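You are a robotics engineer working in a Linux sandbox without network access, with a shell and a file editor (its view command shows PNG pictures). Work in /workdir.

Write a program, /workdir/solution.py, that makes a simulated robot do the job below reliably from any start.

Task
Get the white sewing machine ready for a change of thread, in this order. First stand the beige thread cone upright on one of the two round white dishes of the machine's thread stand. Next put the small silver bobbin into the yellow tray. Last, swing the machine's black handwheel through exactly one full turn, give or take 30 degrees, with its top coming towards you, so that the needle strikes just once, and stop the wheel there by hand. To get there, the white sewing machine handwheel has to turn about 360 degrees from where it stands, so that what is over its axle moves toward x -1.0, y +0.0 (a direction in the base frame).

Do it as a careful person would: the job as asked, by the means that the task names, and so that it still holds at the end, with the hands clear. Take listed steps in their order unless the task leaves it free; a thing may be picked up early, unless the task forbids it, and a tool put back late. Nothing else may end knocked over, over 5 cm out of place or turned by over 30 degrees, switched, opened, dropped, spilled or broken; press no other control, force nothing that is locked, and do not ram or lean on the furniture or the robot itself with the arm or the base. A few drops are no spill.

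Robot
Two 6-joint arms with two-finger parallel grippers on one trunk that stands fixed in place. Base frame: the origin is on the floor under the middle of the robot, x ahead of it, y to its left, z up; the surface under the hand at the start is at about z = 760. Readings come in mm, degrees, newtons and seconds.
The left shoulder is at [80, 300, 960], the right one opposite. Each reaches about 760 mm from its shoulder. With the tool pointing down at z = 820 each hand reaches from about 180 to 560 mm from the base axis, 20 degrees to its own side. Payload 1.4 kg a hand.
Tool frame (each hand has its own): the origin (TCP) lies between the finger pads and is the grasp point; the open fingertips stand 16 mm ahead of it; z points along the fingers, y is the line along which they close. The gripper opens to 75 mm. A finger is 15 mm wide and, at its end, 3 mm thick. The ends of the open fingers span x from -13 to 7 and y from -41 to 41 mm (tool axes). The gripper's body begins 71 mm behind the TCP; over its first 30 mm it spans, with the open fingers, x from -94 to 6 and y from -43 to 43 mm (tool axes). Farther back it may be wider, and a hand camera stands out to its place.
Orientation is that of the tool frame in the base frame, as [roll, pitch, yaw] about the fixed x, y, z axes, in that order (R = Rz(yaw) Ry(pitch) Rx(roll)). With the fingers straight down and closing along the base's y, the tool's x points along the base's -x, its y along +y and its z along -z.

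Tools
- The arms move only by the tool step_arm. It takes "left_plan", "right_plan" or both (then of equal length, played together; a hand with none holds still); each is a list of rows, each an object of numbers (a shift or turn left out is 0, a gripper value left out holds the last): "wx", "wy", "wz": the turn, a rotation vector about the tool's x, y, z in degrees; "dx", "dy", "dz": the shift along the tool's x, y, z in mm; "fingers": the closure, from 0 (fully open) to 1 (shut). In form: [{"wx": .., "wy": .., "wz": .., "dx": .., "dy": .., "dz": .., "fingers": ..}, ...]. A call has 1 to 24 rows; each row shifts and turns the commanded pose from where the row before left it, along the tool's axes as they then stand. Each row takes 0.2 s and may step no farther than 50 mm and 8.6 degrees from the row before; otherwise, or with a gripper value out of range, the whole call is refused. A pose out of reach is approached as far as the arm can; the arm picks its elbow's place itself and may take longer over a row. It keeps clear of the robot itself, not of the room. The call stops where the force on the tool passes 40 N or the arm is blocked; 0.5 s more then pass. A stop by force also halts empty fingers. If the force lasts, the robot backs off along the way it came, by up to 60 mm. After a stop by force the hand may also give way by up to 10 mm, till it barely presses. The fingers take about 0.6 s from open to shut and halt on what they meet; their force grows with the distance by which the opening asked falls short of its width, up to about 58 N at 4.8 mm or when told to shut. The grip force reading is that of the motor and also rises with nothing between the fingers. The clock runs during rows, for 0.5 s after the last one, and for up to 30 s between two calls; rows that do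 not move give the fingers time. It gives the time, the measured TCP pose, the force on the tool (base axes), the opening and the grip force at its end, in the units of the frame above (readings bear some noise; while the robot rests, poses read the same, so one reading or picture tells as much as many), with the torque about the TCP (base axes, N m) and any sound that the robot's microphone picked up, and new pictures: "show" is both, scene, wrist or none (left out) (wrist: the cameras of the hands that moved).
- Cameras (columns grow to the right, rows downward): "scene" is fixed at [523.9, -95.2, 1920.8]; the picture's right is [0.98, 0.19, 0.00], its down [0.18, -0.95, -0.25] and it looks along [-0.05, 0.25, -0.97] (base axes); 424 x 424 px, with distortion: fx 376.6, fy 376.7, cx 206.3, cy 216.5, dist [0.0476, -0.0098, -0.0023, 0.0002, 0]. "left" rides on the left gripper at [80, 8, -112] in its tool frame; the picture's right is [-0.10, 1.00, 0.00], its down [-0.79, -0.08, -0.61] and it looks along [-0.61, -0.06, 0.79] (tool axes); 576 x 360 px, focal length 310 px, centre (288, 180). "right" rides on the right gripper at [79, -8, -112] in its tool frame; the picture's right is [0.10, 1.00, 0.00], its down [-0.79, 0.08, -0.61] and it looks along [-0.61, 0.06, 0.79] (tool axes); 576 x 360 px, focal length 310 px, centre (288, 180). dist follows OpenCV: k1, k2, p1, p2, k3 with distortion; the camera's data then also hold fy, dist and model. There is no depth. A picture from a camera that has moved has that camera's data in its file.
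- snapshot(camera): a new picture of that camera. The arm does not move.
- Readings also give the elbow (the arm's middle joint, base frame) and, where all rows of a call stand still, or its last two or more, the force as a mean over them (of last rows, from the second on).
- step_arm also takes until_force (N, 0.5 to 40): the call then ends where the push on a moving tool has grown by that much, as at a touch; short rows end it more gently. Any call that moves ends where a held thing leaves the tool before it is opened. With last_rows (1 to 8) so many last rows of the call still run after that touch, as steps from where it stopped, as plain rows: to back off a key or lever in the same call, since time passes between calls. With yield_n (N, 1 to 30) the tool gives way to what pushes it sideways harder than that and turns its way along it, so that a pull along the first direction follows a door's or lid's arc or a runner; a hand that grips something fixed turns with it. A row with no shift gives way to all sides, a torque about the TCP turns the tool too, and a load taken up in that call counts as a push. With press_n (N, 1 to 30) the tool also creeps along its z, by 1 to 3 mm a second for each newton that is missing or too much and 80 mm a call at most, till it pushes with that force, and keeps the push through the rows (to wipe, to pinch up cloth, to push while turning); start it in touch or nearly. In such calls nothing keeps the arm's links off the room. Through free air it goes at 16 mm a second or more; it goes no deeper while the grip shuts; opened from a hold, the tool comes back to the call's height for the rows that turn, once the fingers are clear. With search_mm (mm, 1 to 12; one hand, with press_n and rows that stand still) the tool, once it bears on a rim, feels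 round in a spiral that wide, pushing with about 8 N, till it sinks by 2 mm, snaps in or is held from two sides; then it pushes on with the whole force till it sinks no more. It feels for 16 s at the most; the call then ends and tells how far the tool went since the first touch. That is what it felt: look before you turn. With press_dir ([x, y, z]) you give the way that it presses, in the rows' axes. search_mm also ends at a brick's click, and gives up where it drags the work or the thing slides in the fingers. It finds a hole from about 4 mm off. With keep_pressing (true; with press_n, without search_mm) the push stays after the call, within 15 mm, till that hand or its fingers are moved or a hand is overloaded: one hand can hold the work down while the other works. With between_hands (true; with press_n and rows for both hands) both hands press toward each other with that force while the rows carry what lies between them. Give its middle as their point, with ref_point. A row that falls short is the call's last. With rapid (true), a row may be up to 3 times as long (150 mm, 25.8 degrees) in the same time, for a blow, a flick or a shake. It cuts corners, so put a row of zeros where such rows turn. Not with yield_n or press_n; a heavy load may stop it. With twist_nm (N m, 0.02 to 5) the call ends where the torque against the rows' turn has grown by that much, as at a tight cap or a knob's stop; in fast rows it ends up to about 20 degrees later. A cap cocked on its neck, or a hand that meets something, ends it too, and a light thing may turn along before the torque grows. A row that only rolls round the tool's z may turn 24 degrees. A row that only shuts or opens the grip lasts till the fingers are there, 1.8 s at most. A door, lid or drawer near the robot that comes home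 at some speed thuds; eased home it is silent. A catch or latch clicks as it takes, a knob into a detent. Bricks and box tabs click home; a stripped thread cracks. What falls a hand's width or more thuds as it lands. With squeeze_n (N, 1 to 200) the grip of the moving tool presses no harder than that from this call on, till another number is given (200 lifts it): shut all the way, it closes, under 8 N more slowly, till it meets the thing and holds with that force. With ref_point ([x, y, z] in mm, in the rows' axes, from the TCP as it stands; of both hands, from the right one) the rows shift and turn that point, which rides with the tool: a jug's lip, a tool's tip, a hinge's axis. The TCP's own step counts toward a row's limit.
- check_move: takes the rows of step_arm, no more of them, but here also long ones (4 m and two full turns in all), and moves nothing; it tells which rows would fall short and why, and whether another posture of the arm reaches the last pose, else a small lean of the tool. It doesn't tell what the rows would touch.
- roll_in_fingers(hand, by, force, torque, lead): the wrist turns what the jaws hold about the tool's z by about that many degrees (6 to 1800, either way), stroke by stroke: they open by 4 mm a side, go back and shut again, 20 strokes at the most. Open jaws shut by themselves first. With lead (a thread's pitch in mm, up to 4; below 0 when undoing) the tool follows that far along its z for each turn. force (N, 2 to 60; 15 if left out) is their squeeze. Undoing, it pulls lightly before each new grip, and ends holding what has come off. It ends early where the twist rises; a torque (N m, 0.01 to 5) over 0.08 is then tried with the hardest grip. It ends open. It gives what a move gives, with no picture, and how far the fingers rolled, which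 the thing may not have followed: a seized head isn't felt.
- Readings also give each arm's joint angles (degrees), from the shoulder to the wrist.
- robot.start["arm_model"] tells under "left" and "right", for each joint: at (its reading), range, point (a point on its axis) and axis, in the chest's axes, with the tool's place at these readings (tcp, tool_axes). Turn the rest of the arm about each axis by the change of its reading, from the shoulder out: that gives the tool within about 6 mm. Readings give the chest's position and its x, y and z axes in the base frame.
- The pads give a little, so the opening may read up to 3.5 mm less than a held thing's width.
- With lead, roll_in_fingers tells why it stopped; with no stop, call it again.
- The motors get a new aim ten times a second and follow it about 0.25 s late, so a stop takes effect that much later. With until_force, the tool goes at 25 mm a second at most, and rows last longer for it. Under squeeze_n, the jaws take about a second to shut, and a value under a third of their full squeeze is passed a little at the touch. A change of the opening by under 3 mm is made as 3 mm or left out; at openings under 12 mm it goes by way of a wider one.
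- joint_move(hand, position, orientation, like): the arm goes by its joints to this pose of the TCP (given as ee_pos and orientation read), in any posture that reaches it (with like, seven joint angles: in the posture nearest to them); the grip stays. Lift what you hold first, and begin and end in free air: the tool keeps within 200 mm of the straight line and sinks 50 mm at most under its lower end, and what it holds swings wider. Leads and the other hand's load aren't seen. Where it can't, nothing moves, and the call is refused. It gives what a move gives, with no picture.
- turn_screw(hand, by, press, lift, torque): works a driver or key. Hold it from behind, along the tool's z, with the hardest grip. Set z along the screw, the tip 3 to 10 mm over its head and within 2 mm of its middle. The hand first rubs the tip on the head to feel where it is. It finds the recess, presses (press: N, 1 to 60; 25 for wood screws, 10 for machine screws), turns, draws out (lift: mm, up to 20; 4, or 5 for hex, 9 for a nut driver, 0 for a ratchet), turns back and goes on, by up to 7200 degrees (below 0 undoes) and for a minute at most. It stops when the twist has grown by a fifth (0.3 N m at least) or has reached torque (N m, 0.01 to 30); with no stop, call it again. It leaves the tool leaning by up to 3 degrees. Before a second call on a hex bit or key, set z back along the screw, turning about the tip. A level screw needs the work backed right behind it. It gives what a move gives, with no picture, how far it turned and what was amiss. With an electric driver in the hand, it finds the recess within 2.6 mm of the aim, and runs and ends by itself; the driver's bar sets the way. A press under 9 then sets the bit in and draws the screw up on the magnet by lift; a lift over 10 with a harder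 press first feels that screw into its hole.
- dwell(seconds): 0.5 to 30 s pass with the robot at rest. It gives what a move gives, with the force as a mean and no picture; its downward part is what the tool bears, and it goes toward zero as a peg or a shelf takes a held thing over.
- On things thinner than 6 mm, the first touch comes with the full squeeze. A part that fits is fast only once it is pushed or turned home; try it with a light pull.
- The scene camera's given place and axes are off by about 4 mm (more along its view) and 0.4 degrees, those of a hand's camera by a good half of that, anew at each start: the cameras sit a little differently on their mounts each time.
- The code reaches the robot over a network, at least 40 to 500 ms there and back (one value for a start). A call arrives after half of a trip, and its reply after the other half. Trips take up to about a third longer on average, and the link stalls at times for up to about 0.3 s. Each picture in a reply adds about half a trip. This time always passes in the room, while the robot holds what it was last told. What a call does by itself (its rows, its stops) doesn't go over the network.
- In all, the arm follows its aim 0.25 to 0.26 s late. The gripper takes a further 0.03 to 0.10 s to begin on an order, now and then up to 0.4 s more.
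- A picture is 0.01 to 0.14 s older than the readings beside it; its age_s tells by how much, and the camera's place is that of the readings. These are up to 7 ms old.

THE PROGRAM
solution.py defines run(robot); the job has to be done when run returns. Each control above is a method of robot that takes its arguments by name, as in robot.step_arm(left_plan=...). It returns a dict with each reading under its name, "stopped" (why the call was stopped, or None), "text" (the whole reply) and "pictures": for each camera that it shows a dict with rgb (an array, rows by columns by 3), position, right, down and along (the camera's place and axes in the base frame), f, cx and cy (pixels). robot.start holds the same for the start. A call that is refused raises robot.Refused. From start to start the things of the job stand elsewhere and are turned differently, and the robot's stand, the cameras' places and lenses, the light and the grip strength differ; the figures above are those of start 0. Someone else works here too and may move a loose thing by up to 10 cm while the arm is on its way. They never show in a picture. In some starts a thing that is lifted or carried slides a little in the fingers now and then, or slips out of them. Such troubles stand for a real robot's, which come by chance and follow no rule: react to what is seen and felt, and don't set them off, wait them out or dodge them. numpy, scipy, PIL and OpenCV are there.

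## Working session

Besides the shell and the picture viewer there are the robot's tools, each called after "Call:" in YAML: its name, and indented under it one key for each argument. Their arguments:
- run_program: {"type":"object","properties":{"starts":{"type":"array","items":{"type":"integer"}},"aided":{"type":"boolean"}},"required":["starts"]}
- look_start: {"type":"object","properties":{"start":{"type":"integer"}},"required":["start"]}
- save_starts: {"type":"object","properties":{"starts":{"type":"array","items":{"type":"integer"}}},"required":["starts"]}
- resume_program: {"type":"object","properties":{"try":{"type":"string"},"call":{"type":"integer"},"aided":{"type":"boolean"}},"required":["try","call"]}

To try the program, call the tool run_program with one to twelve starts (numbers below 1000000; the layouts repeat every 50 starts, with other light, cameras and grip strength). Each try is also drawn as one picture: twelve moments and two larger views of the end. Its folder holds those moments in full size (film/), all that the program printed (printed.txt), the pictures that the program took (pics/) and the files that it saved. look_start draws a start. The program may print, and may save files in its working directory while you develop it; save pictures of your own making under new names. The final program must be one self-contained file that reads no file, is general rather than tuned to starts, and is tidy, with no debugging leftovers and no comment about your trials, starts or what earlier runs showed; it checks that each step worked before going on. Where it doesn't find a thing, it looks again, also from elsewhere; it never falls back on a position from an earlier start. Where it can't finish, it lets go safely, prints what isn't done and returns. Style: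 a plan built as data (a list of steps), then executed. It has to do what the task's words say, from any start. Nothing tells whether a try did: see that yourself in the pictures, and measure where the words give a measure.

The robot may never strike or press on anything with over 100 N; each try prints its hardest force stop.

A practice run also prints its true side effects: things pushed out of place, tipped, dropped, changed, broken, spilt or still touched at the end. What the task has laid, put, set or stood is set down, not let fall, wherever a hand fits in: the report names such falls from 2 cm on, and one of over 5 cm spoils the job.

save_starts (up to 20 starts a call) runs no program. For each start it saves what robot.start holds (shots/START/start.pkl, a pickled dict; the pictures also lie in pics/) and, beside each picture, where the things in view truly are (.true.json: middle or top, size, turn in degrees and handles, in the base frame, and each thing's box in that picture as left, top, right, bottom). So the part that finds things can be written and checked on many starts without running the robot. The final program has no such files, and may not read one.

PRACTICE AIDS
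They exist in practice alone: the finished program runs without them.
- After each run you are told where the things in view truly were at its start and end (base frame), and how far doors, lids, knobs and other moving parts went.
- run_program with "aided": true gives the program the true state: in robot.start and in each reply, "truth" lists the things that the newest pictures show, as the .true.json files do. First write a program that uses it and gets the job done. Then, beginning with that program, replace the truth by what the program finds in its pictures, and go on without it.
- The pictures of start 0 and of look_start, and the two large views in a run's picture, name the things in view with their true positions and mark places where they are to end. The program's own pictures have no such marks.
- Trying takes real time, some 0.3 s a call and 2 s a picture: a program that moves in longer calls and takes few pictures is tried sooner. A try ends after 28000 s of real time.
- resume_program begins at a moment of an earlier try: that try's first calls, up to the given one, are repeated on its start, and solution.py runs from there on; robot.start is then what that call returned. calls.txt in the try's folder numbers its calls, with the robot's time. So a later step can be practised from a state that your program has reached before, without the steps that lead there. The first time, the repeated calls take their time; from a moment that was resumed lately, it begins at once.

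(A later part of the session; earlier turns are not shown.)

```bash
cd /workdir; cat src/h_cone.py src/i_bobbin.py
```

```text
# ---------------------------------------------------------------- the cone
# The hand takes it from the side, with the camera toward its foot, and carries it to the dish nearly level.

CONE_WEIGHT = 2.4
PLACE_STAGES = ((6.0, 40.0), (0.0, 5.0), (75.0, 15.0))  # (back, up) from the grip
Way = namedtuple("Way", "height azimuths dips stages")   # stages are (back, up, nod) in the cone's frame
STANDING = Way(108.0, AZIMUTHS, (10.0, 13.0, 16.0, 20.0), ((95.0, 35.0, 20.0), (45.0, 6.0, 4.0), (0.0, 0.0)))
LYING = Way(85.0, (0.0,), (0.0, 5.0, 10.0, 15.0), ((85.0, 0.0), (45.0, 0.0), (0.0, 0.0)))


def is_upright(cone):
    return cone[2, 2] > 0.9


def side_grip(height, azimuth, dip):
    """The tool's pose in the cone's frame."""
    return shift(height * UP) @ aim(azimuth, dip) @ shift([0, 0, 2.0])


def staged(poses, stages):
    return np.stack([backed(poses, *stage) for stage in stages], axis=-3)


def best_placing(job, hand, hold, lean):
    """The easiest tool pose that stands the held cone on a dish, and its ease.

    At the end of the arm's reach the cone may be a little short of the middle and tipped back.
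    """
    dish, azimuth, tip, short = combinations((0, 1), AZIMUTHS, (0.0, 3.0, 6.0, 9.0, 12.0), (0.0, 5.0, 10.0))
    level_hold = hold @ turn(2, heading(inverse(hold)[:3, 2]))
    feet = shift(apply(job.rig.machine, DISHES)[dish] + job.drift) @ turn(2, azimuth) @ shift(np.outer(short, (-1, 0, 0)))
    poses = feet @ lean @ turn(1, -tip) @ inverse(level_hold)
    ease = job.rig.room_now().ease(hand, staged(poses, PLACE_STAGES), WIDEST, ignoring=("cone",))
    sideways = np.abs(wrap(azimuth - heading(feet[:, :3, 3] - ARM_BASE[hand])))
    scores = np.minimum(ease, 0.7) - 0.025 * tip - 0.01 * short - 0.001 * sideways
    return poses[np.argmax(scores)], scores.max()


def best_picking(job, hand, cone, way, dip, roll=0.0):
    """The easiest grip, in the cone's frame, on the cone at that pose, and its ease."""
    grips = side_grip(way.height, np.array(way.azimuths), dip) @ turn(2, roll)
    poses = cone @ staged(grips, way.stages)
    ease = job.rig.room_now().ease(hand, poses, WIDEST, touching=("table",), ignoring=("cone",))
    ease -= 0.001 * np.abs(wrap(heading(-poses[:, -1, :3, 0] + poses[:, -1, :3, 2]) - heading(cone[:3, 3] - ARM_BASE[hand])))
    return grips[np.argmax(ease)], ease.max()


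def placing_eases(job, way):
    """For each hand and dip of the grip, how easily it would stand the cone on a dish."""
    return {(hand, dip): best_placing(job, hand, inverse(side_grip(way.height, 0.0, dip)), np.eye(4))[1]
            for hand in HANDS for dip in way.dips}


def best_carrying(job, cone, way, placings):
    """The score, hand and grip that best get the cone from that pose to a dish."""
    options = []
    for (hand, dip), placing in placings.items():
        if placing > -0.6:
            grip, picking = best_picking(job, hand, cone, way, dip)
            options.append((min(picking, placing + 0.2) + 0.2 * (picking + placing), hand, grip))
    return max(options, key=lambda option: option[0], default=(-9.0, None, None))


def choose_cone_grip(job, cone, way):
    """A hand and a grip that reach a dish too; failing that, any with which the cone can be moved."""
    score, hand, grip = best_carrying(job, cone, way, placing_eases(job, way))
    job.note("cone grip", best=score, which=hand, up=cone[2, 2])  # DEV
    if score < 0:
        rolls = (0.0,) if way is STANDING else (0.0, 180.0)
        options = [(*best_picking(job, hand, cone, way, dip, roll), hand)
                   for hand in HANDS for dip in (-25.0, -10.0, 0.0, 10.0, 20.0, 30.0, 45.0) for roll in rolls]
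        grip, score, hand = max(options, key=lambda option: option[1])
        job.note("cone regrip", best=score, which=hand, grip=rotvec_of(grip))  # DEV
    if score < -0.1:
        raise Trouble("neither arm reaches the cone")
    return hand, grip


def take_cone(job):
    rig, cone = job.rig, locate(job, "cone")
    way = STANDING if is_upright(cone) else LYING
    cone = shift(cone[:3, 3]) if way is STANDING else cone
    job.drift, job.lean, level = np.zeros(3), np.eye(4), apply(cone, [70 * UP])[0, 2]
    hand, grip = choose_cone_grip(job, cone, way)
    arm = job.use(hand)
    arm.travel(cone @ backed(grip, *way.stages[0]))
    arm.fingers(WIDEST)
    from_afar = find_cone(rig.look("scene"), table_spots(rig.machine, 6.0))
    for stage, leaning, tolerance in zip(way.stages, (2.0 if way is STANDING else 6.0, 4.0, 2.0), (45.0, 18.0, 14.0)):
        arm.slide(cone @ backed(grip, *stage))
        arm.settle(3.0)
        seen = sight_cone(rig.look(hand), cone, leaning)
        job.note("cone seen", leaning=leaning, cone=cone, seen=seen, lean=seen is not None and np.degrees(seen[:2, 2]))  # DEV
        if seen is None or length(apply(seen - cone, [way.height * UP])) > tolerance:
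            raise job.lose_track("cone")
        cone = seen
    arm.slide(cone @ grip)
    arm.settle()
    arm.fingers(0.0, 30.0 if way is STANDING else 50.0)
    seen = sight_cone(rig.look(hand), cone, 2.0)
    job.note("cone gripped", cone=cone, seen=seen, opening=arm.opening)  # DEV
    if not 36 < arm.opening < 58:
        raise job.lose_track("cone")
    job.drift[2] = apply(cone, [70 * UP])[0, 2] - level
    if from_afar is not None and length(apply(cone - from_afar, [70 * UP])[0, :2]) < 30:
        job.drift[:2] = apply(cone - from_afar, [70 * UP])[0, :2]
    if way is STANDING:
        facing = turn(2, heading(grip[:3, 2]))
        job.lean = inverse(facing) @ shift(-cone[:3, 3]) @ cone @ facing
    job.origin, job.cone_carried = arm.pose, True
    job.take_up("cone", inverse(arm.pose) @ (cone if seen is None else seen))
    arm.slide(arm.aimed, push=CONE_WEIGHT * UP)
    arm.slide(backed(arm.aimed, 8.0, 30.0 if way is STANDING else 60.0))
    arm.refuge = None
    arm.settle(5.0)
    check_cone_hold(job)


def check_cone_hold(job):
    """See that the cone is still in the fingers, and how it sits there. Tells how far its foot has shifted."""
    arm, before = job.arm, job.hold
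    check_hold(job)
    view = job.rig.look(arm.hand)
    for leaning in (6.0, 20.0):
        seen = sight_cone(view, arm.pose @ before, leaning)
        job.note("cone held", cone=arm.pose @ before, seen=seen, opening=arm.opening, foot=seen is not None and (inverse(arm.pose) @ seen - before)[:3, 3], turn=seen is not None and rotvec_of(inverse(arm.pose) @ seen @ inverse(before)))  # DEV
        if seen is not None:
            job.take_up("cone", inverse(arm.pose) @ seen)
            break
    return length(job.hold[:3, 3] - before[:3, 3])


def move_cone_within_reach(job):
    """Put the cone back on the table, turned and placed so that it can be taken in a way that reaches a dish."""
    arm, rig, was = job.arm, job.rig, job.origin @ job.hold
    way = STANDING if was[2, 2] > 0.7 else LYING
    spots = table_spots(rig.machine, 55.0)
    inner = apply(inverse(rig.machine), spots)
    spots = spots[(inner[:, 2] == TABLE_TOP) & (box_gaps(inner, (*TABLE, 0, 2000)) < -100)]
    attitudes = turn(2, AZIMUTHS[::2]) if way is STANDING else lying(AZIMUTHS[::2])
    cones = (shift(spots)[:, None] @ attitudes).reshape(-1, 4, 4)
    poses = cones @ inverse(job.hold @ turn(2, heading(inverse(job.hold)[:3, 2])))
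    ease = rig.room_now().ease(arm.hand, staged(poses, ((0, 0), (0, 50))), WIDEST, arm.load, touching=("table",))
    placings, best = placing_eases(job, way), np.argsort(-ease)[:60]
    scores = [min(ease[k], best_carrying(job, shift(cones[k, :3, 3]) if way is STANDING else cones[k], way, placings)[0])
              for k in best]
    job.note("cone shift", score=max(scores), to=cones[best[np.argmax(scores)]])  # DEV
    if max(scores) < 0:
        raise Trouble("there is no place from which an arm gets the cone to a dish")
    put_back(job, poses[best[np.argmax(scores)]])


def put_back(job, pose):
    """Set the held thing down on the table with the tool at that pose, and take the hand away."""
    arm = job.arm
    arm.travel(backed(pose, 0.0, 50.0))
    arm.settle(4.0)
    set_down(job, pose, WIDEST)
    arm.slide(backed(arm.pose @ shift([0, 0, -65.0]), 0.0, 20.0), push=np.zeros(3))
    arm.refuge = None


def stand_cone(job):
    arm = job.arm
    for _ in range(4):
        place, ease = best_placing(job, arm.hand, job.hold, job.lean)
        job.note("placing", place=place, ease=ease, tilt=np.degrees((place @ job.hold)[:2, 2]), drift=job.drift)  # DEV
        if ease < -0.6:
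            return move_cone_within_reach(job)
        arm.push = CONE_WEIGHT * UP
        arm.travel(backed(place, *PLACE_STAGES[0]))
        arm.settle(4.0)
        if check_cone_hold(job) < 10:
            break
    set_down(job, place, WIDEST)
    arm.refuge = backed(arm.pose, *PLACE_STAGES[2])
    arm.slide(arm.refuge, push=np.zeros(3))
    seen = sight_cone(job.rig.look(arm.hand), job.places["cone"], 8.0)
    job.note("cone left", cone=job.places["cone"], seen=seen, lean=seen is not None and np.degrees(seen[:2, 2]))  # DEV
    if seen is None or not is_upright(seen):
        raise job.lose_track("cone")


def cone_stands_on_dish(job):
    cone = job.places["cone"]
    if cone is None or not is_upright(cone):
        return False
    misses = cone[:3, 3] - apply(job.rig.machine, DISHES)
    return bool(np.any((length(misses[:, :2]) < 36) & (np.abs(misses[:, 2]) < 40)))


# ---------------------------------------------------------------- the bobbin
# The fingertips go down on the table on either side of it and pinch its rims.

PINCH = shift([3.0, 0.0, 5.0 - FINGERTIP])  # from the middle of the pinched bobbin to the tool
PICK_OPENING, LAY_OPENING = 56.0, 42.0


def top_grip(place, azimuth, dip):
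    return shift(place + 7.0 * UP) @ aim(azimuth, dip) @ PINCH


def hovering(grip, distance):
    """The tool drawn back along its fingers, so that the hand's camera still sees the place."""
    return shift(0.2 * distance * UP) @ grip @ shift([0, 0, -0.8 * distance])


def top_grip_eases(job, hand, place, dip, opening):
    """For each azimuth, the ease of a grip at a place, with reach to spare."""
    grips, outward = top_grip(place, AZIMUTHS, dip), place - ARM_BASE[hand]
    stages = np.stack([hovering(grips, distance) for distance in (0.0, 30.0, 70.0)], axis=1)
    ease = job.rig.room_now().ease(hand, stages, opening, touching=("table",), ignoring=("bobbin",))
    stretched = joint_room(solve_joints(hand, shift(20.0 * outward / length(outward)) @ grips)) < 0
    return np.minimum(ease, 0.7) - 0.3 * stretched - 0.001 * np.abs(wrap(AZIMUTHS - heading(outward)))


def best_pinching(job, hand, place, dip):
    """The ease and the azimuth of the best grip that has nothing dark under its fingertips and has not failed yet."""
    eases = top_grip_eases(job, hand, place, dip, PICK_OPENING)
    tips = np.column_stack(combinations((-12, 6), np.array([-0.7, -0.5, 0.5, 0.7]) * PICK_OPENING, [FINGERTIP]))
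    ground = job.rig.overview.values("light", apply(top_grip(place, AZIMUTHS, dip), tips), 1.0)
    eases -= 1 - ramp(ground, 0.3, 0.5).mean(axis=1)
    for failed_hand, azimuth in job.failed_grips:
        eases -= 0.12 * (failed_hand == hand) * (np.abs(wrap(AZIMUTHS - azimuth)) < 25)
    return eases.max(), AZIMUTHS[np.argmax(eases)]


def best_laying(job, hand, tray, dip):
    """The ease of laying down a bobbin taken at that dip, and the tool's pose for it in the tray's frame."""
    options = []
    for offset, change in zip(*combinations((0.0, -25.0, 25.0), (0.0, -10.0, 10.0, -20.0, 20.0))):
        place = apply(tray, [(offset, 0, TRAY_FLOOR)])[0]
        eases = top_grip_eases(job, hand, place, dip + change, LAY_OPENING) - 0.004 * abs(offset) - 0.012 * abs(change)
        options.append((eases.max(), inverse(tray) @ top_grip(place, AZIMUTHS[np.argmax(eases)], dip + change)))
        if options[0][0] > 0.4:
            break
    return max(options, key=lambda option: option[0])


def choose_bobbin_grip(job, place, tray):
    options = []
    for hand in HANDS:
        for dip in (100.0, 90.0, 80.0, 70.0, 60.0, 50.0):
            picking, azimuth = best_pinching(job, hand, place, dip)
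            if picking > -0.5:
                laying = best_laying(job, hand, tray, dip)[0]
                options.append((min(picking, laying + 0.2) - 0.005 * abs(dip - 80), hand, azimuth, dip))
    score, *choice = max(options, default=(-1.0,))
    job.note("bobbin grip", best=score, choice=" ".join(map(str, choice)))  # DEV
    if score < -0.5:
        raise Trouble("neither arm reaches both the bobbin and the tray")
    return choice


def approach_bobbin(job, place, azimuth, dip):
    """Bring the hand just over the bobbin in two stages, each with a look; gives its place as the hand sees it."""
    rig, arm = job.rig, job.arm
    arm.travel(hovering(top_grip(place, azimuth, dip), 70.0))
    arm.fingers(PICK_OPENING)
    arm.settle(4.0)
    view = rig.look(arm.hand)
    fix = shift(fingertip_offset(view, arm.pose, arm.opening))
    view.pose, rig.camera_fixes[arm.hand] = view.pose @ fix, rig.camera_fixes[arm.hand] @ fix
    likeness, seen = sight_bobbin(view, place, 45.0, 16.0)
    job.note("bobbin seen", guess=place, seen=seen, scores=[likeness], reach=45, doubt=16)  # DEV
    if likeness > 0.33:
        job.false_leads.pop()
        arm.slide(hovering(top_grip(seen, azimuth, dip), 28.0))
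        arm.settle()
        guess = seen  # DEV
        likeness, seen = sight_bobbin(rig.look(arm.hand), seen, 18.0, 12.0)
        job.note("bobbin seen", guess=guess, seen=seen, scores=[likeness], reach=18, doubt=12)  # DEV
    if likeness <= 0.33:
        raise job.lose_track("bobbin")
    return seen


def straddle_bobbin(job, place, azimuth, dip):
    """Put the open fingertips down on either side of the bobbin; gives its place, seen afresh unless it is hidden."""
    arm, goal = job.arm, place
    for _ in range(3):
        arm.slide(backed(top_grip(goal, azimuth, dip), 0.0, 12.0))
        arm.settle(1.5)
        arm.lower_to_touch(30.0)
        arm.rest()
        view, level = job.rig.look(arm.hand), apply(arm.pose, [(2.0, 0.0, FINGERTIP)])[0, 2] - 2.0
        top = view.on_level(view.project(place + BOBBIN_HEIGHT * UP), level + BOBBIN_HEIGHT)[0]
        likeness, seen = sight_bobbin(view, top - BOBBIN_HEIGHT * UP, 18.0, 4.0)
        job.note("bobbin seen", guess=top - BOBBIN_HEIGHT * UP, seen=seen, scores=[likeness], reach=18, doubt=4)  # DEV
        place = seen if likeness > 0.42 else place
        miss = (place - (arm.pose @ inverse(PINCH))[:3, 3]) * (1, 1, 0)
        ahead, aside, _ = miss @ turn(2, azimuth)[:3, :3]
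        job.note("table", ahead=ahead, aside=aside, level=level, z=place[2] - level, goal=goal[2] - level)  # DEV
        if abs(ahead) < 4.5 and abs(aside) < 10:
            break
        goal = goal + 0.8 * miss
        arm.slide(backed(arm.aimed, 0.0, 14.0))
    else:
        raise Trouble("the fingertips do not come down beside the bobbin")
    return place


def take_bobbin(job):
    tray, place = locate(job, "tray"), locate(job, "bobbin")[:3, 3]
    job.false_leads.append(place)
    job.record("bobbin", None)
    hand, azimuth, dip = choose_bobbin_grip(job, place, tray)
    job.failed_grips.append((hand, azimuth))
    arm = job.use(hand)
    place = straddle_bobbin(job, approach_bobbin(job, place, azimuth, dip), azimuth, dip)
    arm.fingers(0.0, 20.0)
    job.note("bobbin gripped", opening=arm.opening)  # DEV
    if not 8 < arm.opening < 30:
        raise job.lose_track("bobbin")
    job.origin, job.failed_grips = arm.pose, []
    job.take_up("bobbin", inverse(arm.pose) @ shift(place))
    arm.slide(backed(arm.aimed, 8.0, 40.0))
    arm.refuge = None
    check_hold(job)


def sight_tray(job, tray, reach):
    """Where the hand's camera shows the tray, within reach of a pose, and how far its ends are from that."""
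    seen = find_tray(job.rig.look(job.arm.hand), patch(tray[:3, 3], reach, 6.0))
    job.note("tray seen", tray=tray, seen=seen, opening=job.arm.opening)  # DEV
    if seen is None:
        raise job.lose_track("tray")
    seen = seen if seen[:3, 0] @ tray[:3, 0] > 0 else seen @ turn(2, 180.0)
    return seen, length(apply(seen - tray, [(-60, 0, 0), (60, 0, 0)])).max()


def hover_over_tray(job):
    """Carry the bobbin over the tray. Gives the tray's pose as the hand sees it and the laying pose in its frame."""
    arm = job.arm
    for _ in range(3):
        tray = locate(job, "tray")
        ease, grip = best_laying(job, arm.hand, tray, np.degrees(np.arctan2(-job.hold[2, 2], -job.hold[0, 2])))
        job.note("laying", ease=ease, grip=grip, dip=np.degrees(np.arcsin(-grip[2, 2])))  # DEV
        arm.travel(hovering(tray @ grip, 70.0))
        arm.settle(4.0)
        check_hold(job)
        seen, moved = sight_tray(job, tray, 120.0)
        if moved < 40:
            return seen, grip
        job.record("tray", shift((TABLE_TOP - seen[2, 3]) * UP) @ seen)
    raise job.lose_track("tray")


def lay_bobbin(job):
    rig, arm = job.rig, job.arm
    tray, grip = hover_over_tray(job)
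    arm.slide(backed(tray @ grip, 5.0, 32.0))
    arm.settle(3.0)
    if sight_tray(job, tray, 30.0)[1] > 25:
        raise job.lose_track("tray")
    set_down(job, tray @ grip, LAY_OPENING)
    arm.slide(backed(arm.aimed, 0.0, 30.0), push=np.zeros(3))
    arm.slide(hovering(arm.aimed, 45.0))
    arm.fingers(WIDEST)
    job.bobbin_laid = bobbin_shows_in_tray(rig.look(arm.hand), tray)
    job.note("laid", ok=job.bobbin_laid)  # DEV
    if not job.bobbin_laid:
        arm.park()
        job.bobbin_laid = bobbin_shows_in_tray(rig.look("scene"), tray)
    if not job.bobbin_laid:
        raise Trouble("the bobbin does not show in the tray")
```

```bash
cd /workdir; cat src/j_wheel.py src/f_motion.py
```

```text
# ---------------------------------------------------------------- the handwheel
# The shut fingertips press on the wheel's face, a quarter turn from its white mark, and take it round like a crank.

FULL_TURN, CLOSE_ENOUGH = 360.0, 18.0
CRANK_RADIUS, CRANK_LEAD, CRANK_PRESS = 38.0, -90.0, 9.0
NAIL = np.array([-6.0, 3.0, FINGERTIP])  # the point of the fingertips that meets the wheel


def crank_poses(wheel, slant, angles, gap, radius=CRANK_RADIUS):
    return wheel @ shift(spoke(np.asarray(angles, float), radius) - (0, gap, 0)) @ slant @ shift(-NAIL)


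def nail_place(arm, wheel):
    """The angle, gap and radius at which the fingertips are before the wheel's face."""
    x, y, z = apply(inverse(wheel) @ arm.pose, [NAIL])[0]
    return np.degrees(np.arctan2(-x, z)), -y, np.hypot(x, z)


def choose_crank(job, wheel):
    """The hand, and its orientation in the wheel's frame, that go round most easily with reach to spare."""
    azimuths, dips = combinations(np.arange(45.0, 116.0, 5.0), np.arange(0.0, 31.0, 5.0))
    slants = aim(azimuths, dips)
    poses = np.stack([crank_poses(wheel, slants, angle, gap, radius) for angle in range(0, 360, 45)
                      for gap, radius in ((-12.0, CRANK_RADIUS + 14), (60.0, CRANK_RADIUS))], axis=1)
    options = []
    for hand in HANDS:
        ease = job.rig.room_now().ease(hand, poses, 0.0, touching=("wheel", "machine"))
        scores = np.minimum(ease, 0.7) - 0.01 * np.abs(azimuths - 90) - 0.012 * np.abs(dips - 9)
        options.append((scores.max(), hand, np.argmax(scores)))
    score, hand, best = max(options)
    job.note("crank", score=score, which=hand, az=azimuths[best], dip=dips[best])  # DEV
    if score < -0.6:
        raise Trouble("neither arm reaches the wheel")
    return hand, slants[best]


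def read_wheel(job, wheel, reach, leeway=180.0):
    """Look at the wheel and add up how far its mark has come. Gives the wheel's frame and whether the mark showed.

    A mark counts if, within the leeway, it has come no farther than the fingertips have.
    """
    view = job.rig.look(job.arm.hand)
    seen = sight_wheel(view, wheel, reach)
    mark = None if seen is None else find_mark(view, seen)
    odds = 0.0 if mark is None or job.mark is None else wrap(mark - job.mark - job.unseen / 2)
    marked = mark is not None and abs(odds) <= abs(job.unseen) / 2 + leeway
    if marked:
        job.mark, job.turned, job.unseen = mark, job.turned + job.unseen / 2 + odds, 0.0
    nail = apply(inverse(wheel) @ job.arm.pose, [NAIL])[0]  # DEV
    job.note("wheel", wheel=wheel, seen=seen, mark=mark, turned=job.turned, unseen=job.unseen, true=[x["now"] for x in job.rig.readings.get("truth", []) if "handwheel" in x["name"]], nail=[np.hypot(nail[0], nail[2]), np.degrees(np.arctan2(-nail[0], nail[2])) % 360, nail[1]])  # DEV
    return wheel if seen is None else seen, marked


def turn_left(job):
    return FULL_TURN - job.turned - job.unseen


def face_wheel(job, wheel, slant):
    """Hold the hand before the wheel where its camera sees the mark, and give the wheel's frame."""
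    for angle, gap in ((90.0, 70.0), (180.0, 70.0), (270.0, 70.0), (90.0, 40.0), (0.0, 90.0)):
        job.arm.travel(crank_poses(wheel, slant, angle, gap))
        job.arm.settle(4.0)
        wheel, marked = read_wheel(job, wheel, 36.0)
        if marked:
            return wheel
    raise Trouble("the wheel's mark does not show")


def stroke_wheel(job, wheel, slant, stroke, press, drive):
    """Take the wheel on from where the fingertips are; tells by how many degrees they followed."""
    arm = job.arm
    angle, gap, radius = nail_place(arm, wheel)
    if gap < -22 or not 12 < radius < WHEEL_RADIUS + 8:
        raise Trouble("the fingertips have slid from their place on the wheel")
    angles = angle + np.linspace(0, stroke, 6)
    pushes = ((0, press, 0) + spoke(angles + 90, np.sign(stroke) * drive)) @ wheel[:3, :3].T
    job.note("stroke", drive=drive, press=press, stroke=stroke)  # DEV
    try:
        with suppress(Blocked):
            arm.follow(solve_joints(arm.hand, crank_poses(wheel, slant, angles, gap, radius)), 6.0, pushes)
    finally:
        followed = wrap(nail_place(arm, wheel)[0] - angle)
        job.unseen += followed
    job.note("twist", moved=followed, twist=length(rotvec_of(inverse(arm.pose) @ arm.command)), off=length((arm.pose - arm.command)[:3, 3]))  # DEV
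    return followed


def crank(job, wheel, slant):
    """Take the wheel round to the end of its turn, hold it still there and lift off.

    The drive grows where the fingertips fall short of a stroke, the press where the mark falls short of them.
    """
    arm, seat, way = job.arm, job.mark + CRANK_LEAD, np.sign(turn_left(job))
    press, drive = CRANK_PRESS, 2.3
    arm.slide(crank_poses(wheel, slant, seat, 20.0), 20.0)
    arm.settle()
    wheel = read_wheel(job, wheel, 12.0, 30.0)[0]
    arm.slide(crank_poses(wheel, slant, seat, -4.0))
    arm.rest(press * wheel[:3, 1])
    for _ in range(50):
        expected = turn_left(job)
        read_wheel(job, wheel @ shift([0, -nail_place(arm, wheel)[1], 0]), 9.0, 45.0)
        if way * turn_left(job) < 5:
            break
        press = np.clip(press + 0.08 * way * (turn_left(job) - expected), max(CRANK_PRESS, 1.6 * drive), 16.0)
        stroke = way * np.clip(0.4 * way * turn_left(job), 7.0, 25.0)
        drive = np.clip(drive + 0.04 * way * (stroke - stroke_wheel(job, wheel, slant, stroke, press, drive)), 0.0, 9.0)
    arm.rest(press * wheel[:3, 1])
    arm.slide(arm.aimed, push=np.zeros(3))
    arm.slide(shift(-30 * wheel[:3, 1]) @ arm.aimed)


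def turn_wheel(job):
    wheel = job.rig.machine @ shift(WHEEL_FACE)
    hand, slant = choose_crank(job, wheel)
    job.use(hand).fingers(0.0, 15.0)
    wheel = face_wheel(job, wheel, slant)
    if not wheel_has_turned(job):
        crank(job, wheel, slant)
        face_wheel(job, wheel, slant)


def wheel_has_turned(job):
    return job.unseen == 0 and abs(turn_left(job)) < CLOSE_ENOUGH


# ---------------------------------------------------------------- moving the arms

PARKED = np.array([0.0, -15.0, 105.0, 78.0, 90.0, 0.0])


class Arm:
    """One arm. Its joints are springy: it is told its `target` angles, plus a `trim`, plus what its `push` takes."""

    def __init__(self, rig, hand):
        self.rig, self.hand = rig, hand
        self.load = None    # balls round what the hand carries
        self.refuge = None  # the pose in free air from which it went to work
        self.restart()

    def restart(self):
        self.command, self.target, self.trim, self.push = self.pose, self.joints, np.zeros(6), np.zeros(3)

    def reading(self, name):
        return self.rig.readings[f"{self.hand}_{name}"]

    @property
    def joints(self):
        return np.array(self.reading("joint angles"))[[0, 1, 3, 4, 5, 6]]

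    @property
    def pose(self):
        roll, pitch, yaw = self.reading("orientation")
        return shift(self.reading("ee_pos")) @ turn(2, yaw) @ turn(1, pitch) @ turn(0, roll)

    @property
    def opening(self):
        return self.reading("opening")

    @property
    def aimed(self):
        return tool_pose(self.hand, self.target)

    def step(self, rows, **options):
        reply = self.rig.call("step_arm", **{f"{self.hand}_plan": rows}, **options)
        if reply["stopped"] or "out of reach" in reply["text"]:
            self.restart()
            why = reply["stopped"] or f"the {self.hand} arm fell short"
            raise Blocked(why) if "blocked" in why else Trouble(why)

    def play(self, commands, pace):
        """Go through commanded joint angles, starting and ending softly so that the arm does not swing.

        A row takes the tool or the elbow about `pace` mm at the most.
        """
        commands = np.clip(commands, JOINT_LIMITS[0] + (1, 1, 16, 1, 1, 1), JOINT_LIMITS[1] - 1)
        commands = np.vstack([solve_joints(self.hand, self.command, np.inf), commands])
        poses = np.concatenate([self.command[None], tool_pose(self.hand, commands)])
        hops = inverse(poses[:-1]) @ poses[1:]
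        swings = np.abs(np.diff(commands[:, :3], axis=0, prepend=commands[:1, :3])) @ (4.0, 5.0, 2.0)
        run = np.cumsum(np.max([length(hops[:, :3, 3]), 6.0 * length(rotvec_of(hops)), swings], axis=0) + 1e-6)
        marks = run[-1] * np.sin(np.linspace(0, np.pi / 2, int(1.6 * run[-1] / pace) + 2)[1:]) ** 2
        poses = tool_pose(self.hand, np.column_stack([np.interp(marks, run, column) for column in commands.T]))
        for first in range(0, len(poses), 24):
            batch = poses[first:first + 24]
            hops = inverse(np.concatenate([self.command[None], batch[:-1]])) @ batch
            self.step([dict(zip(("dx", "dy", "dz", "wx", "wy", "wz"), map(float, row)))
                       for row in np.hstack([hops[:, :3, 3], rotvec_of(hops)])])
            self.command = batch[-1]

    def follow(self, path, pace, push=None):
        """Go along a path of joint angles while the push changes evenly, or as given for each point."""
        if not (joint_room(path) > -8).all():
            raise Trouble(f"the {self.hand} arm cannot reach")
        pushes = push if np.ndim(push) == 2 else np.linspace(self.push, self.push if push is None else push, len(path))
        self.target, self.push = path[-1], pushes[-1]
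        self.play(path + self.trim + spring(self.hand, path, pushes), pace)

    def travel(self, pose):
        """Go to a pose by a way that keeps clear of everything."""
        goal = solve_joints(self.hand, pose)
        if joint_room(goal) < -4:
            raise Trouble(f"the {self.hand} arm cannot reach")
        path = self.rig.room_now().route(self.hand, self.target, goal, self.opening, self.load)
        self.trim, self.refuge = np.zeros(6), None
        self.follow(path, 40.0 if self.load is None else 30.0)
        self.refuge = pose

    def slide(self, pose, pace=12.0, push=None):
        """Go to a pose in a straight line."""
        self.follow(solve_joints(self.hand, blend(self.aimed, pose, np.linspace(0, 1, 12)), 12.0), pace, push)

    def settle(self, tolerance=2.0):
        """Make up for friction and sag till the tool is where it is meant to be."""
        for _ in range(4):
            miss = inverse(self.aimed) @ self.pose
            if length(miss[:3, 3]) < tolerance and length(rotvec_of(miss)) < 2.0:
                return
            self.trim = np.clip(self.trim + 0.8 * (self.target - self.joints), -5.0, 5.0)
            self.follow(self.target[None], 8.0)

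    def lower_to_touch(self, depth):
        """Lower the tool bit by bit till more than friction holds it up; tells whether it did, within the depth."""
        heights, lag = [self.pose[2, 3]], 5.0 + vertical_slack(self.hand, self.target)
        for _ in range(int(3 * depth / lag) + 6):
            self.slide(shift(-lag / 3 * UP) @ self.aimed)
            heights.append(self.pose[2, 3])
            resting = len(heights) > 2 and heights[-3] - heights[-1] < lag / 6
            if resting and heights[-1] > tool_pose(self.hand, self.target + self.trim)[2, 3] + lag:
                return True
        return False

    def rest(self, push=(0.0, 0.0, 0.0)):
        """Aim at where the tool is, so that it bears nothing and does not spring away on letting go."""
        self.trim, self.push = np.zeros(6), np.array(push, float)
        self.follow(self.joints[None], 10.0)

    def fingers(self, opening, squeeze=200.0):
        self.step([{"fingers": float(np.clip(1.0 - opening / WIDEST, 0, 1))}], squeeze_n=squeeze)

    def rise(self, height):
        """Lift the tool straight toward a height, as far as there is reach and room."""
        if self.aimed[2, 3] < height:
            poses = blend(self.aimed, backed(self.aimed, 0.0, height - self.aimed[2, 3]), np.linspace(0, 1, 12))
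            ease = self.rig.room_now().ease(self.hand, poses[:, None], self.opening, ignoring=("cone",))
            self.slide(poses[np.cumprod(ease >= min(ease[0], 0.3)).sum() - 1], 25.0)

    def park(self):
        """Fold the arm up where it hides least of the table from the scene camera."""
        view = self.rig.overview
        options = PARKED - np.outer((10, 35, 60, 85), np.eye(6)[0])
        pixels = view.project(table_spots(self.rig.machine, 30.0))
        hidden = [sample(view.ball_mask(*arm_balls(self.hand, joints, WIDEST)).astype(np.float32), pixels).sum()
                  for joints in options]
        best = options[np.argmin(hidden + 2.0 * np.arange(len(options)))]
        if np.abs(best - self.target).max() > 1:
            self.travel(tool_pose(self.hand, best))


class Rig:
    """The robot: its arms, its cameras, its newest readings and the room round it."""

    def __init__(self, robot):
        self.robot, self.readings = robot, robot.start
        self.arms = {hand: Arm(self, hand) for hand in HANDS}
        self.camera_fixes = {camera: np.eye(4) for camera in ("scene", *HANDS)}
        self.machine = self.room = self.overview = None

    def call(self, control, **arguments):
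        try:
            reply = getattr(self.robot, control)(**arguments)
        except self.robot.Refused as refusal:
            raise Trouble(f"the robot refused: {refusal}") from refusal
        self.readings = {**self.readings, **reply}
        return reply

    def room_now(self):
        for hand, arm in self.arms.items():
            self.room.put_balls(hand, *np.array_split(np.column_stack(arm_balls(hand, arm.joints, arm.opening)), 8))
        return self.room

    def look(self, camera):
        """A new picture in which whatever the robot itself hides is marked as covered."""
        view = View(self.call("snapshot", camera=camera)["pictures"][camera])
        view.pose = view.pose @ self.camera_fixes[camera]
        for hand, arm in self.arms.items():
            if hand == camera:
                view.covered |= view.shape_mask([apply(arm.pose, shape) for shape in gripper_shapes(arm.opening)], 8)
            elif camera == "scene":
                view.covered |= view.ball_mask(*arm_balls(hand, arm.joints, arm.opening))
        return view
```

```bash
cd /workdir; cat src/a_arm.py src/b_shapes.py src/e_room.py
```

```text
"""Ready the sewing machine for a change of thread: cone on a dish, bobbin in the tray, one turn of the wheel."""
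from collections import Counter, namedtuple
from contextlib import suppress
from functools import cached_property

import cv2
import numpy as np
from scipy import ndimage, spatial, special
from scipy.spatial.transform import Rotation

HANDS = ("left", "right")
UP = np.array([0.0, 0.0, 1.0])


class Trouble(Exception):
    """A step did not go as planned."""


class Blocked(Trouble):
    """An arm trailed its command so far that the move was ended."""


# ---------------------------------------------------------------- frames (4 x 4 matrices; mm and degrees)

def turn(axis, degrees):
    """Rotation about coordinate axis 0, 1 or 2; an array of angles gives a stack of frames."""
    angle = np.radians(degrees)
    i, j = (axis + 1) % 3, (axis + 2) % 3
    frame = np.tile(np.eye(4), np.shape(angle) + (1, 1))
    frame[..., i, i] = frame[..., j, j] = np.cos(angle)
    frame[..., j, i] = np.sin(angle)
    frame[..., i, j] = -np.sin(angle)
    return frame


def shift(offset):
    offset = np.asarray(offset, float)
    frame = np.tile(np.eye(4), offset.shape[:-1] + (1, 1))
    frame[..., :3, 3] = offset
    return frame


def twist(rotvec):
    rotvec = np.asarray(rotvec, float)
    frame = np.tile(np.eye(4), rotvec.shape[:-1] + (1, 1))
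    frame[..., :3, :3] = Rotation.from_rotvec(np.radians(rotvec)).as_matrix()
    return frame


def rotvec_of(frame):
    return Rotation.from_matrix(frame[..., :3, :3]).as_rotvec(degrees=True)


def apply(frame, points):
    """Points (n x 3) given in a frame, or in each of a stack of frames, as seen from outside."""
    return np.asarray(points, float) @ np.swapaxes(frame[..., :3, :3], -1, -2) + frame[..., None, :3, 3]


def wrap(degrees):
    return (degrees + 180.0) % 360.0 - 180.0


def heading(vector):
    return np.degrees(np.arctan2(vector[..., 1], vector[..., 0]))


def length(vectors):
    return np.linalg.norm(vectors, axis=-1)


def combinations(*ranges):
    """Every combination of the given values, as one array for each range."""
    return [axis.ravel() for axis in np.meshgrid(*ranges, indexing="ij")]


def blend(start, end, shares):
    """Poses on the straight way between two poses."""
    shares = np.asarray(shares, float)[:, None]
    poses = start @ twist(shares * rotvec_of(inverse(start) @ end))
    poses[:, :3, 3] = start[:3, 3] + shares * (end[:3, 3] - start[:3, 3])
    return poses


inverse = np.linalg.inv


# ---------------------------------------------------------------- the arms

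ARM_BASE = {"left": (60.0, 300.0, 960.0), "right": (60.0, -300.0, 960.0)}
JOINT_SIGNS = {"left": np.array([-1, 1, 1, 1, -1, -1]), "right": np.ones(6)}
JOINT_ZEROS = np.array([0, 0, 90, 0, 90, 0])
JOINT_LIMITS = np.array([[-148, -88, 2, -88, 2, -118], [173, 118, 175, 88, 178, 118]])
JOINT_STIFFNESS = np.array([80.0, 80.0, 80.0, 10.0, 10.0, 10.0])  # N m per radian
JOINT_SLACK = np.array([0.25, 0.85, 0.6, 0.65, 0.6, 0.4])         # how far friction may hold a joint back
SHOULDER, UPPER_ARM, FOREARM, WRIST, FLANGE = 20.0, 264.0, (245.0, 0.0, 60.0), 74.0, (166.3, 0.0, -44.0)
FINGERTIP = 16.0
WIDEST = 75.0


def aim(azimuth, dip, roll=0.0):
    """Tool orientation whose fingers point along the azimuth and dip below the horizontal."""
    return turn(2, azimuth) @ turn(1, dip) @ turn(0, roll) @ turn(1, 90.0)


def backed(pose, back, up, nod=0.0):
    """The tool's pose drawn back on the level, raised, and dipped farther."""
    ahead = pose[..., :3, 2] * (1, 1, 0)
    return shift(up * UP - back * ahead / np.maximum(length(ahead)[..., None], 1e-6)) @ pose @ turn(1, nod)


def link_frames(hand, joints):
    """Frames of the upper arm, forearm, wrist, hand mount and tool."""
    angles = JOINT_SIGNS[hand] * (np.asarray(joints, float) - JOINT_ZEROS)
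    upper = shift(ARM_BASE[hand]) @ turn(2, angles[..., 0]) @ shift([SHOULDER, 0, 0]) @ turn(1, angles[..., 1])
    fore = upper @ shift([0, 0, UPPER_ARM]) @ turn(1, angles[..., 2])
    wrist = fore @ shift(FOREARM) @ turn(1, angles[..., 3])
    mount = wrist @ shift([WRIST, 0, 0]) @ turn(2, -angles[..., 4])
    tool = mount @ turn(0, angles[..., 5]) @ shift(FLANGE) @ turn(1, 90.0)
    return upper, fore, wrist, mount, tool


def tool_pose(hand, joints):
    return link_frames(hand, joints)[-1]


def solve_joints(hand, poses, shortfall=0.0):
    """Joint angles for tool poses; not-a-number where the stretched arm misses them by more than the shortfall."""
    flange = poses @ turn(1, -90.0)
    centre = (flange @ shift(-np.array(FLANGE)))[..., :3, 3] - ARM_BASE[hand]
    swing = heading(centre)
    local = turn(2, -swing) @ flange
    dip = np.degrees(np.arctan2(-local[..., 2, 0], local[..., 0, 0]))
    yaw = -np.degrees(np.arcsin(np.clip(local[..., 1, 0], -1, 1)))
    rest = turn(2, yaw) @ turn(1, -dip) @ local
    roll = np.degrees(np.arctan2(rest[..., 2, 1], rest[..., 1, 1]))
    out = length(centre[..., :2]) - SHOULDER - WRIST * np.cos(np.radians(dip))
    up = centre[..., 2] + WRIST * np.sin(np.radians(dip))
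    span = np.hypot(out, up)
    cosine = (UPPER_ARM ** 2 + span ** 2 - length(FOREARM) ** 2) / (2 * UPPER_ARM * span)
    cosine = np.where(span < UPPER_ARM + length(FOREARM) + shortfall, np.clip(cosine, -1, 1), np.nan)
    lean = np.pi / 2 - np.arctan2(up, out) - np.arccos(cosine)
    slope = np.arctan2(up - UPPER_ARM * np.cos(lean), out - UPPER_ARM * np.sin(lean))
    fore = np.degrees(np.arctan2(FOREARM[2], FOREARM[0]) - slope)
    angles = np.stack([swing, np.degrees(lean), fore - np.degrees(lean), dip - fore, yaw, roll], axis=-1)
    return JOINT_SIGNS[hand] * angles + JOINT_ZEROS


def joint_room(joints):
    """Degrees to the nearest joint limit or to a stretched elbow; negative where out of reach."""
    room = np.minimum(joints - JOINT_LIMITS[0], JOINT_LIMITS[1] - joints)
    room[..., 2] -= 18.0
    return np.nan_to_num(room.min(axis=-1), nan=-99.0)


def spring(hand, joints, force):
    """How far past their angles the springy joints must be told to go, for the fingertips to push with `force`."""
    probes = joints[..., None, :] + np.vstack([np.zeros(6), 0.01 * np.eye(6)])
    tips = apply(tool_pose(hand, probes), [(0, 0, FINGERTIP)])[..., 0, :]
    levers = (tips[..., 1:, :] - tips[..., :1, :]) / 1000.0 / np.radians(0.01)
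    return np.degrees((levers @ force[..., None])[..., 0] / JOINT_STIFFNESS)


def vertical_slack(hand, joints):
    """How far friction alone may hold the tool above its command."""
    heights = tool_pose(hand, joints + np.vstack([np.zeros(6), np.diag(JOINT_SLACK)]))[:, 2, 3]
    return np.abs(heights[1:] - heights[0]).sum()


def chain(start, end, count):
    """Balls (x, y, z, radius) in a row."""
    return np.linspace(start, end, count)


def finger_balls(opening):
    balls = []
    for side in (-1, 1):
        pad = side * opening / 2
        balls += [chain((-3, pad + side * 2, 9, 7), (-8, pad + side * 7, -22, 12), 4),
                  chain((-8, pad + side * 11, -40, 15), (-8, pad + side * 16, -60, 18), 2),
                  chain((-24, pad + side * 8, -36, 14), (-56, pad + side * 12, -64, 18), 3)]
    return np.vstack(balls)


HAND_BALLS = np.vstack([[(x, y, -88, 22) for x in (-14, -44, -74) for y in (-28, 0, 28)],
                        [(-44, 0, -120, 36)], chain((5, 0, -135, 12), (55, 0, -128, 12), 4), [(88, -9, -118, 23), (88, 9, -118, 23)]])
LINK_BALLS = (np.vstack([chain((0, 0, 0, 44), (0, 0, 200, 44), 6), [(0, 0, UPPER_ARM, 62)]]),
              np.vstack([[(35, 0, 45, 62)], chain((80, 0, 60, 40), (245, 0, 60, 40), 6)]),
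              np.array([(35, 0, 25, 38), (74, 0, 45, 38), (74, 0, 65, 38)]),
              np.array([(-12, 0, 0, 40), (18, 0, 0, 38)]))
SHOULDER_BALLS = 4
BALLS_BEFORE_FINGERS = len(np.vstack(LINK_BALLS + (HAND_BALLS,)))


def gripper_shapes(opening):
    """The fingers and the gripper's body as convex shapes in the tool's frame."""
    finger = np.array([(2, 0, 16), (-6, 0, 16), (2, 3, 16), (-6, 3, 16), (6, 0, -50), (-60, 0, -55), (6, 22, -55),
                       (-30, 32, -62), (6, 26, -66), (6, 0, -66)]) + (0, opening / 2, 0)
    body = np.column_stack(combinations((-94, 8), (-52, 52), (-101, -68)))
    return finger, finger * (1, -1, 1), body


def arm_balls(hand, joints, opening, load=None):
    """Centres and radii of balls that cover an arm; `load` holds more balls in the tool's frame."""
    tool = [HAND_BALLS, finger_balls(opening)] + ([] if load is None else [load])
    groups = LINK_BALLS + (np.vstack(tool),)
    centres = [apply(frame, balls[:, :3]) for frame, balls in zip(link_frames(hand, joints), groups)]
    return np.concatenate(centres, axis=-2), np.concatenate([balls[:, 3] for balls in groups])


# ---------------------------------------------------------------- sizes of the things
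# The machine's frame lies on the floor under the wheel: x leads away from the operator, y along the axle.

TABLE_TOP = 780.0
TABLE = (-262.0, 298.0, -311.0, 889.0)
BED, BED_TOP = (-130.0, 130.0, -5.0, 515.0), 798.0
WHEEL_FACE, WHEEL_RADIUS = np.array([0.0, -13.0, 1005.0]), 55.0
WHEEL_PROFILE = ((0.0, 52.0), (3.0, 55.0), (18.0, 55.0), (27.0, 50.0))  # (depth behind the face, radius)
POLE = (230.0, -171.0)
DISHES, DISH_RADIUS = np.array([(230.0, -86.0, 966.0), (230.0, -256.0, 966.0)]), 55.0
MACHINE_BOXES = np.array([(*BED, TABLE_TOP, BED_TOP),
                          (-62, 62, 20, 160, 798, 1075),       # pillar
                          (-95, -60, 40, 155, 838, 958),       # stitch dial and reverse lever
                          (-55, 80, 160, 400, 945, 1065),      # arm
                          (-85, -50, 200, 260, 990, 1035),     # thread tension
                          (-10, 10, 190, 220, 1060, 1125),     # spool pin
                          (-70, 80, 390, 500, 798, 1070),      # head
                          (-10, 20, 440, 470, 1060, 1125)])    # presser screw
WHEEL_BOXES = np.array([(-55, 55, -13, 20, 975, 1035), (-44, 44, -13, 20, 961, 1049), (-30, 30, -13, 20, 950, 1060)])
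STAND_POSTS = np.array([(*POLE, 10, TABLE_TOP, 1450), (*POLE, 32, TABLE_TOP, 792), (*POLE, 34, 945, 962)])
DISH_POSTS = np.array([(x, y, DISH_RADIUS, z - 14, z) for x, y, z in DISHES])
CLUTTER = (-270.0, 700.0, -1100.0, -345.0, 0.0, 950.0)  # kept out of: the crowded bench past the table's end
TRUNK_BOXES = np.array([(-100, 160, -450, 450, 800, 860), (-100, -20, -40, 40, 860, 1900)])

# The cone from its foot up, as (height, radius) of the rims of its green foot, its thread and its green tip.
CONE_FOOT = ((0.0, 37.0), (4.0, 37.0), (16.0, 29.5))
CONE_THREAD = ((16.0, 29.5), (127.0, 22.0))
CONE_TIP = ((127.0, 11.7), (147.0, 10.5))
CONE_BALLS = np.vstack([[(26 * np.cos(a), 26 * np.sin(a), 10, 12) for a in np.radians(np.arange(0, 360, 45))],
                        chain((0, 0, 31, 30), (0, 0, 112, 24), 6), [(0, 0, 137, 14)]])
BOBBIN_RADIUS, BOBBIN_BORE, BOBBIN_HEIGHT = 13.0, 3.1, 11.0
BOBBIN_BOXES = np.array([(-11, 11, -11, 11, 0, BOBBIN_HEIGHT)])
TRAY_SIZE, TRAY_FLOOR = (150.0, 90.0, 18.0), 3.0
TRAY_WALLS = np.array([(-75, 75, -45, -40, 0, 18), (-75, 75, 40, 45, 0, 18), (-75, -70, -45, 45, 0, 18), (70, 75, -45, 45, 0, 18)])
CONE_ANYWHERE = np.array([(*TABLE[:3], 450.0, TABLE_TOP, 930.0)])  # kept out of while the cone's place is unknown


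def ring(centre, radius, count, axis=2):
    angles = np.linspace(0, 2 * np.pi, count, endpoint=False)
    across = np.eye(3)[[(axis + 1) % 3, (axis + 2) % 3]]
    return np.asarray(centre, float) + radius * np.column_stack([np.cos(angles), np.sin(angles)]) @ across


def rims(profile, count=20):
    return np.vstack([ring((0, 0, height), radius, count) for height, radius in profile])


def corners(box):
    return np.column_stack(combinations(box[0:2], box[2:4], box[4:6])).astype(float)


def post_rims(post):
    x, y, radius, bottom, top = post
    return rims(((bottom, radius), (top, radius))) + (x, y, 0)


def placed(pose, balls):
    return np.column_stack([apply(pose, balls[:, :3]), balls[:, 3]])


# ---------------------------------------------------------------- keeping clear of the room

ROOMY = 45.0  # the gap that a travelling arm likes to keep


def box_gaps(points, box):
    x, y, z = (np.abs(points[..., k] - (box[2 * k] + box[2 * k + 1]) / 2) - (box[2 * k + 1] - box[2 * k]) / 2
               for k in range(3))
    outside = np.sqrt(np.maximum(x, 0) ** 2 + np.maximum(y, 0) ** 2 + np.maximum(z, 0) ** 2)
    return outside + np.minimum(np.maximum(np.maximum(x, y), z), 0)


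def post_gaps(points, post):
    x, y, radius, bottom, top = post
    out = np.hypot(points[..., 0] - x, points[..., 1] - y) - radius
    up = np.abs(points[..., 2] - (bottom + top) / 2) - (top - bottom) / 2
    return np.hypot(np.maximum(out, 0), np.maximum(up, 0)) + np.minimum(np.maximum(out, up), 0)


def ball_gaps(points, balls):
    """Gaps to a cluster of balls; far from it, those to one ball round them all."""
    middle = balls[:, :3].mean(axis=0)
    gaps = length(points - middle) - np.max(length(balls[:, :3] - middle) + balls[:, 3])
    near = gaps < 2 * ROOMY
    gaps[near] = (spatial.distance.cdist(points[near], balls[:, :3]) - balls[:, 3]).min(axis=1)
    return gaps


class Room:
    """Named obstacles, each a gap function, a frame and the shapes that stand in that frame."""

    def __init__(self, machine):
        self.obstacles = {"table": (box_gaps, machine, [(-3000, 3000, -3000, 3000, 0, TABLE_TOP)]),
                          "bench": (box_gaps, machine, [CLUTTER]),
                          "machine": (box_gaps, machine, MACHINE_BOXES),
                          "wheel": (box_gaps, machine, WHEEL_BOXES),
                          "stand": (post_gaps, machine, STAND_POSTS),
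                          "dishes": (post_gaps, machine, DISH_POSTS),
                          "trunk": (box_gaps, np.eye(4), TRUNK_BOXES)}

    def put_balls(self, name, *clusters):
        self.obstacles[name] = (ball_gaps, np.eye(4), [balls for balls in clusters if len(balls)])

    def put_boxes(self, name, frame, boxes):
        self.obstacles[name] = (box_gaps, frame, boxes)

    def remove(self, name):
        self.obstacles.pop(name, None)

    def gaps(self, hand, joints, opening, load=None, touching=(), ignoring=()):
        """Each of the arm's balls' gap to the nearest obstacle, but for those ignored or touched by fingers and load."""
        centres, radii = arm_balls(hand, joints, opening, load)
        nearest = np.full(centres.shape[:-1], 999.0)
        for name, (gaps_to, frame, shapes) in self.obstacles.items():
            if name != hand and name not in ignoring:
                counted = slice(SHOULDER_BALLS, BALLS_BEFORE_FINGERS if name in touching else None)
                points = apply(inverse(frame), centres[..., counted, :])
                for shape in shapes:
                    nearest[..., counted] = np.minimum(nearest[..., counted], gaps_to(points, shape))
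        return nearest - radii

    def ease(self, hand, poses, opening, load=None, touching=(), ignoring=()):
        """How comfortably the arm takes each row of poses: 1 with room to spare, 0 or less where it cannot."""
        joints = solve_joints(hand, poses)
        ease = np.minimum(joint_room(joints).min(axis=-1) / 18.0, 1.0)
        reachable = ease > 0
        if reachable.any():
            gaps = self.gaps(hand, joints[reachable], opening, load, touching, ignoring).min(axis=(-2, -1))
            ease[reachable] = np.minimum(ease[reachable], gaps / 35.0)
        return ease

    def route(self, hand, start, goal, opening, load=None):
        """A smooth path of joint angles that keeps clear, found by refining random bends of the straight one."""
        shares = np.linspace(0, 1, 36)[:, None]
        straight = start + shares * (goal - start)
        bumps = np.hstack([special.comb(4, k) * shares ** k * (1 - shares) ** (4 - k) for k in (1, 2, 3)])
        ends = np.array([start, goal])
        end_gaps, end_centres = self.gaps(hand, ends, opening, load), arm_balls(hand, ends, opening, load)[0]

        def judge(bends):
            paths = straight + bumps @ bends
            centres, gaps = arm_balls(hand, paths, opening, load)[0], self.gaps(hand, paths, opening, load)
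            wanted = np.minimum(ROOMY, np.minimum(*(end_gaps[k] + 0.3 * length(centres - end_centres[k]) for k in (0, 1))))
            lack = np.maximum(wanted - gaps, 0).max(axis=-1)
            strain = np.maximum(np.minimum(4.0, joint_room(ends).min()) - joint_room(paths), 0)
            travel = length(np.diff(centres, axis=1)).max(axis=-1).sum(axis=-1)
            costs = travel + 2.0 * (lack ** 2).mean(axis=1) ** 0.5 * 20 + 300.0 * strain.mean(axis=1)
            if load is not None:
                uprights = tool_pose(hand, paths)[..., 2, :3]
                costs += 600.0 * length(uprights - uprights[:, :1]).max(axis=1)
            clear = (gaps > np.minimum(0.4 * wanted, wanted - 4.0)).all(axis=(1, 2)) & (strain.max(axis=1) < 2)
            return costs + 1000.0 * ~clear, clear, lack.max(axis=1)

        dice, best = np.random.default_rng(0), np.zeros((1, 3, 6))
        _, clear, lack = judge(best)
        for spread in (45.0, 90.0):
            if clear[0] and (lack[0] < 6 or spread > 45):
                break
            middle, spread = np.zeros((3, 6)), np.full((3, 6), spread) * (0.7, 0.7, 1, 1, 0.6, 0.3)
            for _ in range(10):
                bends = np.concatenate([best[:1], middle + spread * dice.standard_normal((90, 3, 6))])
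                costs, clear, lack = judge(bends)
                order = np.argsort(costs)[:12]
                best, clear, lack = bends[order], clear[order], lack[order]
                middle, spread = best.mean(axis=0), 0.7 * best.std(axis=0) + 0.25 * spread
        if not clear[0]:
            raise Trouble(f"the {hand} arm has no clear way")
        return straight + bumps @ best[0]
```

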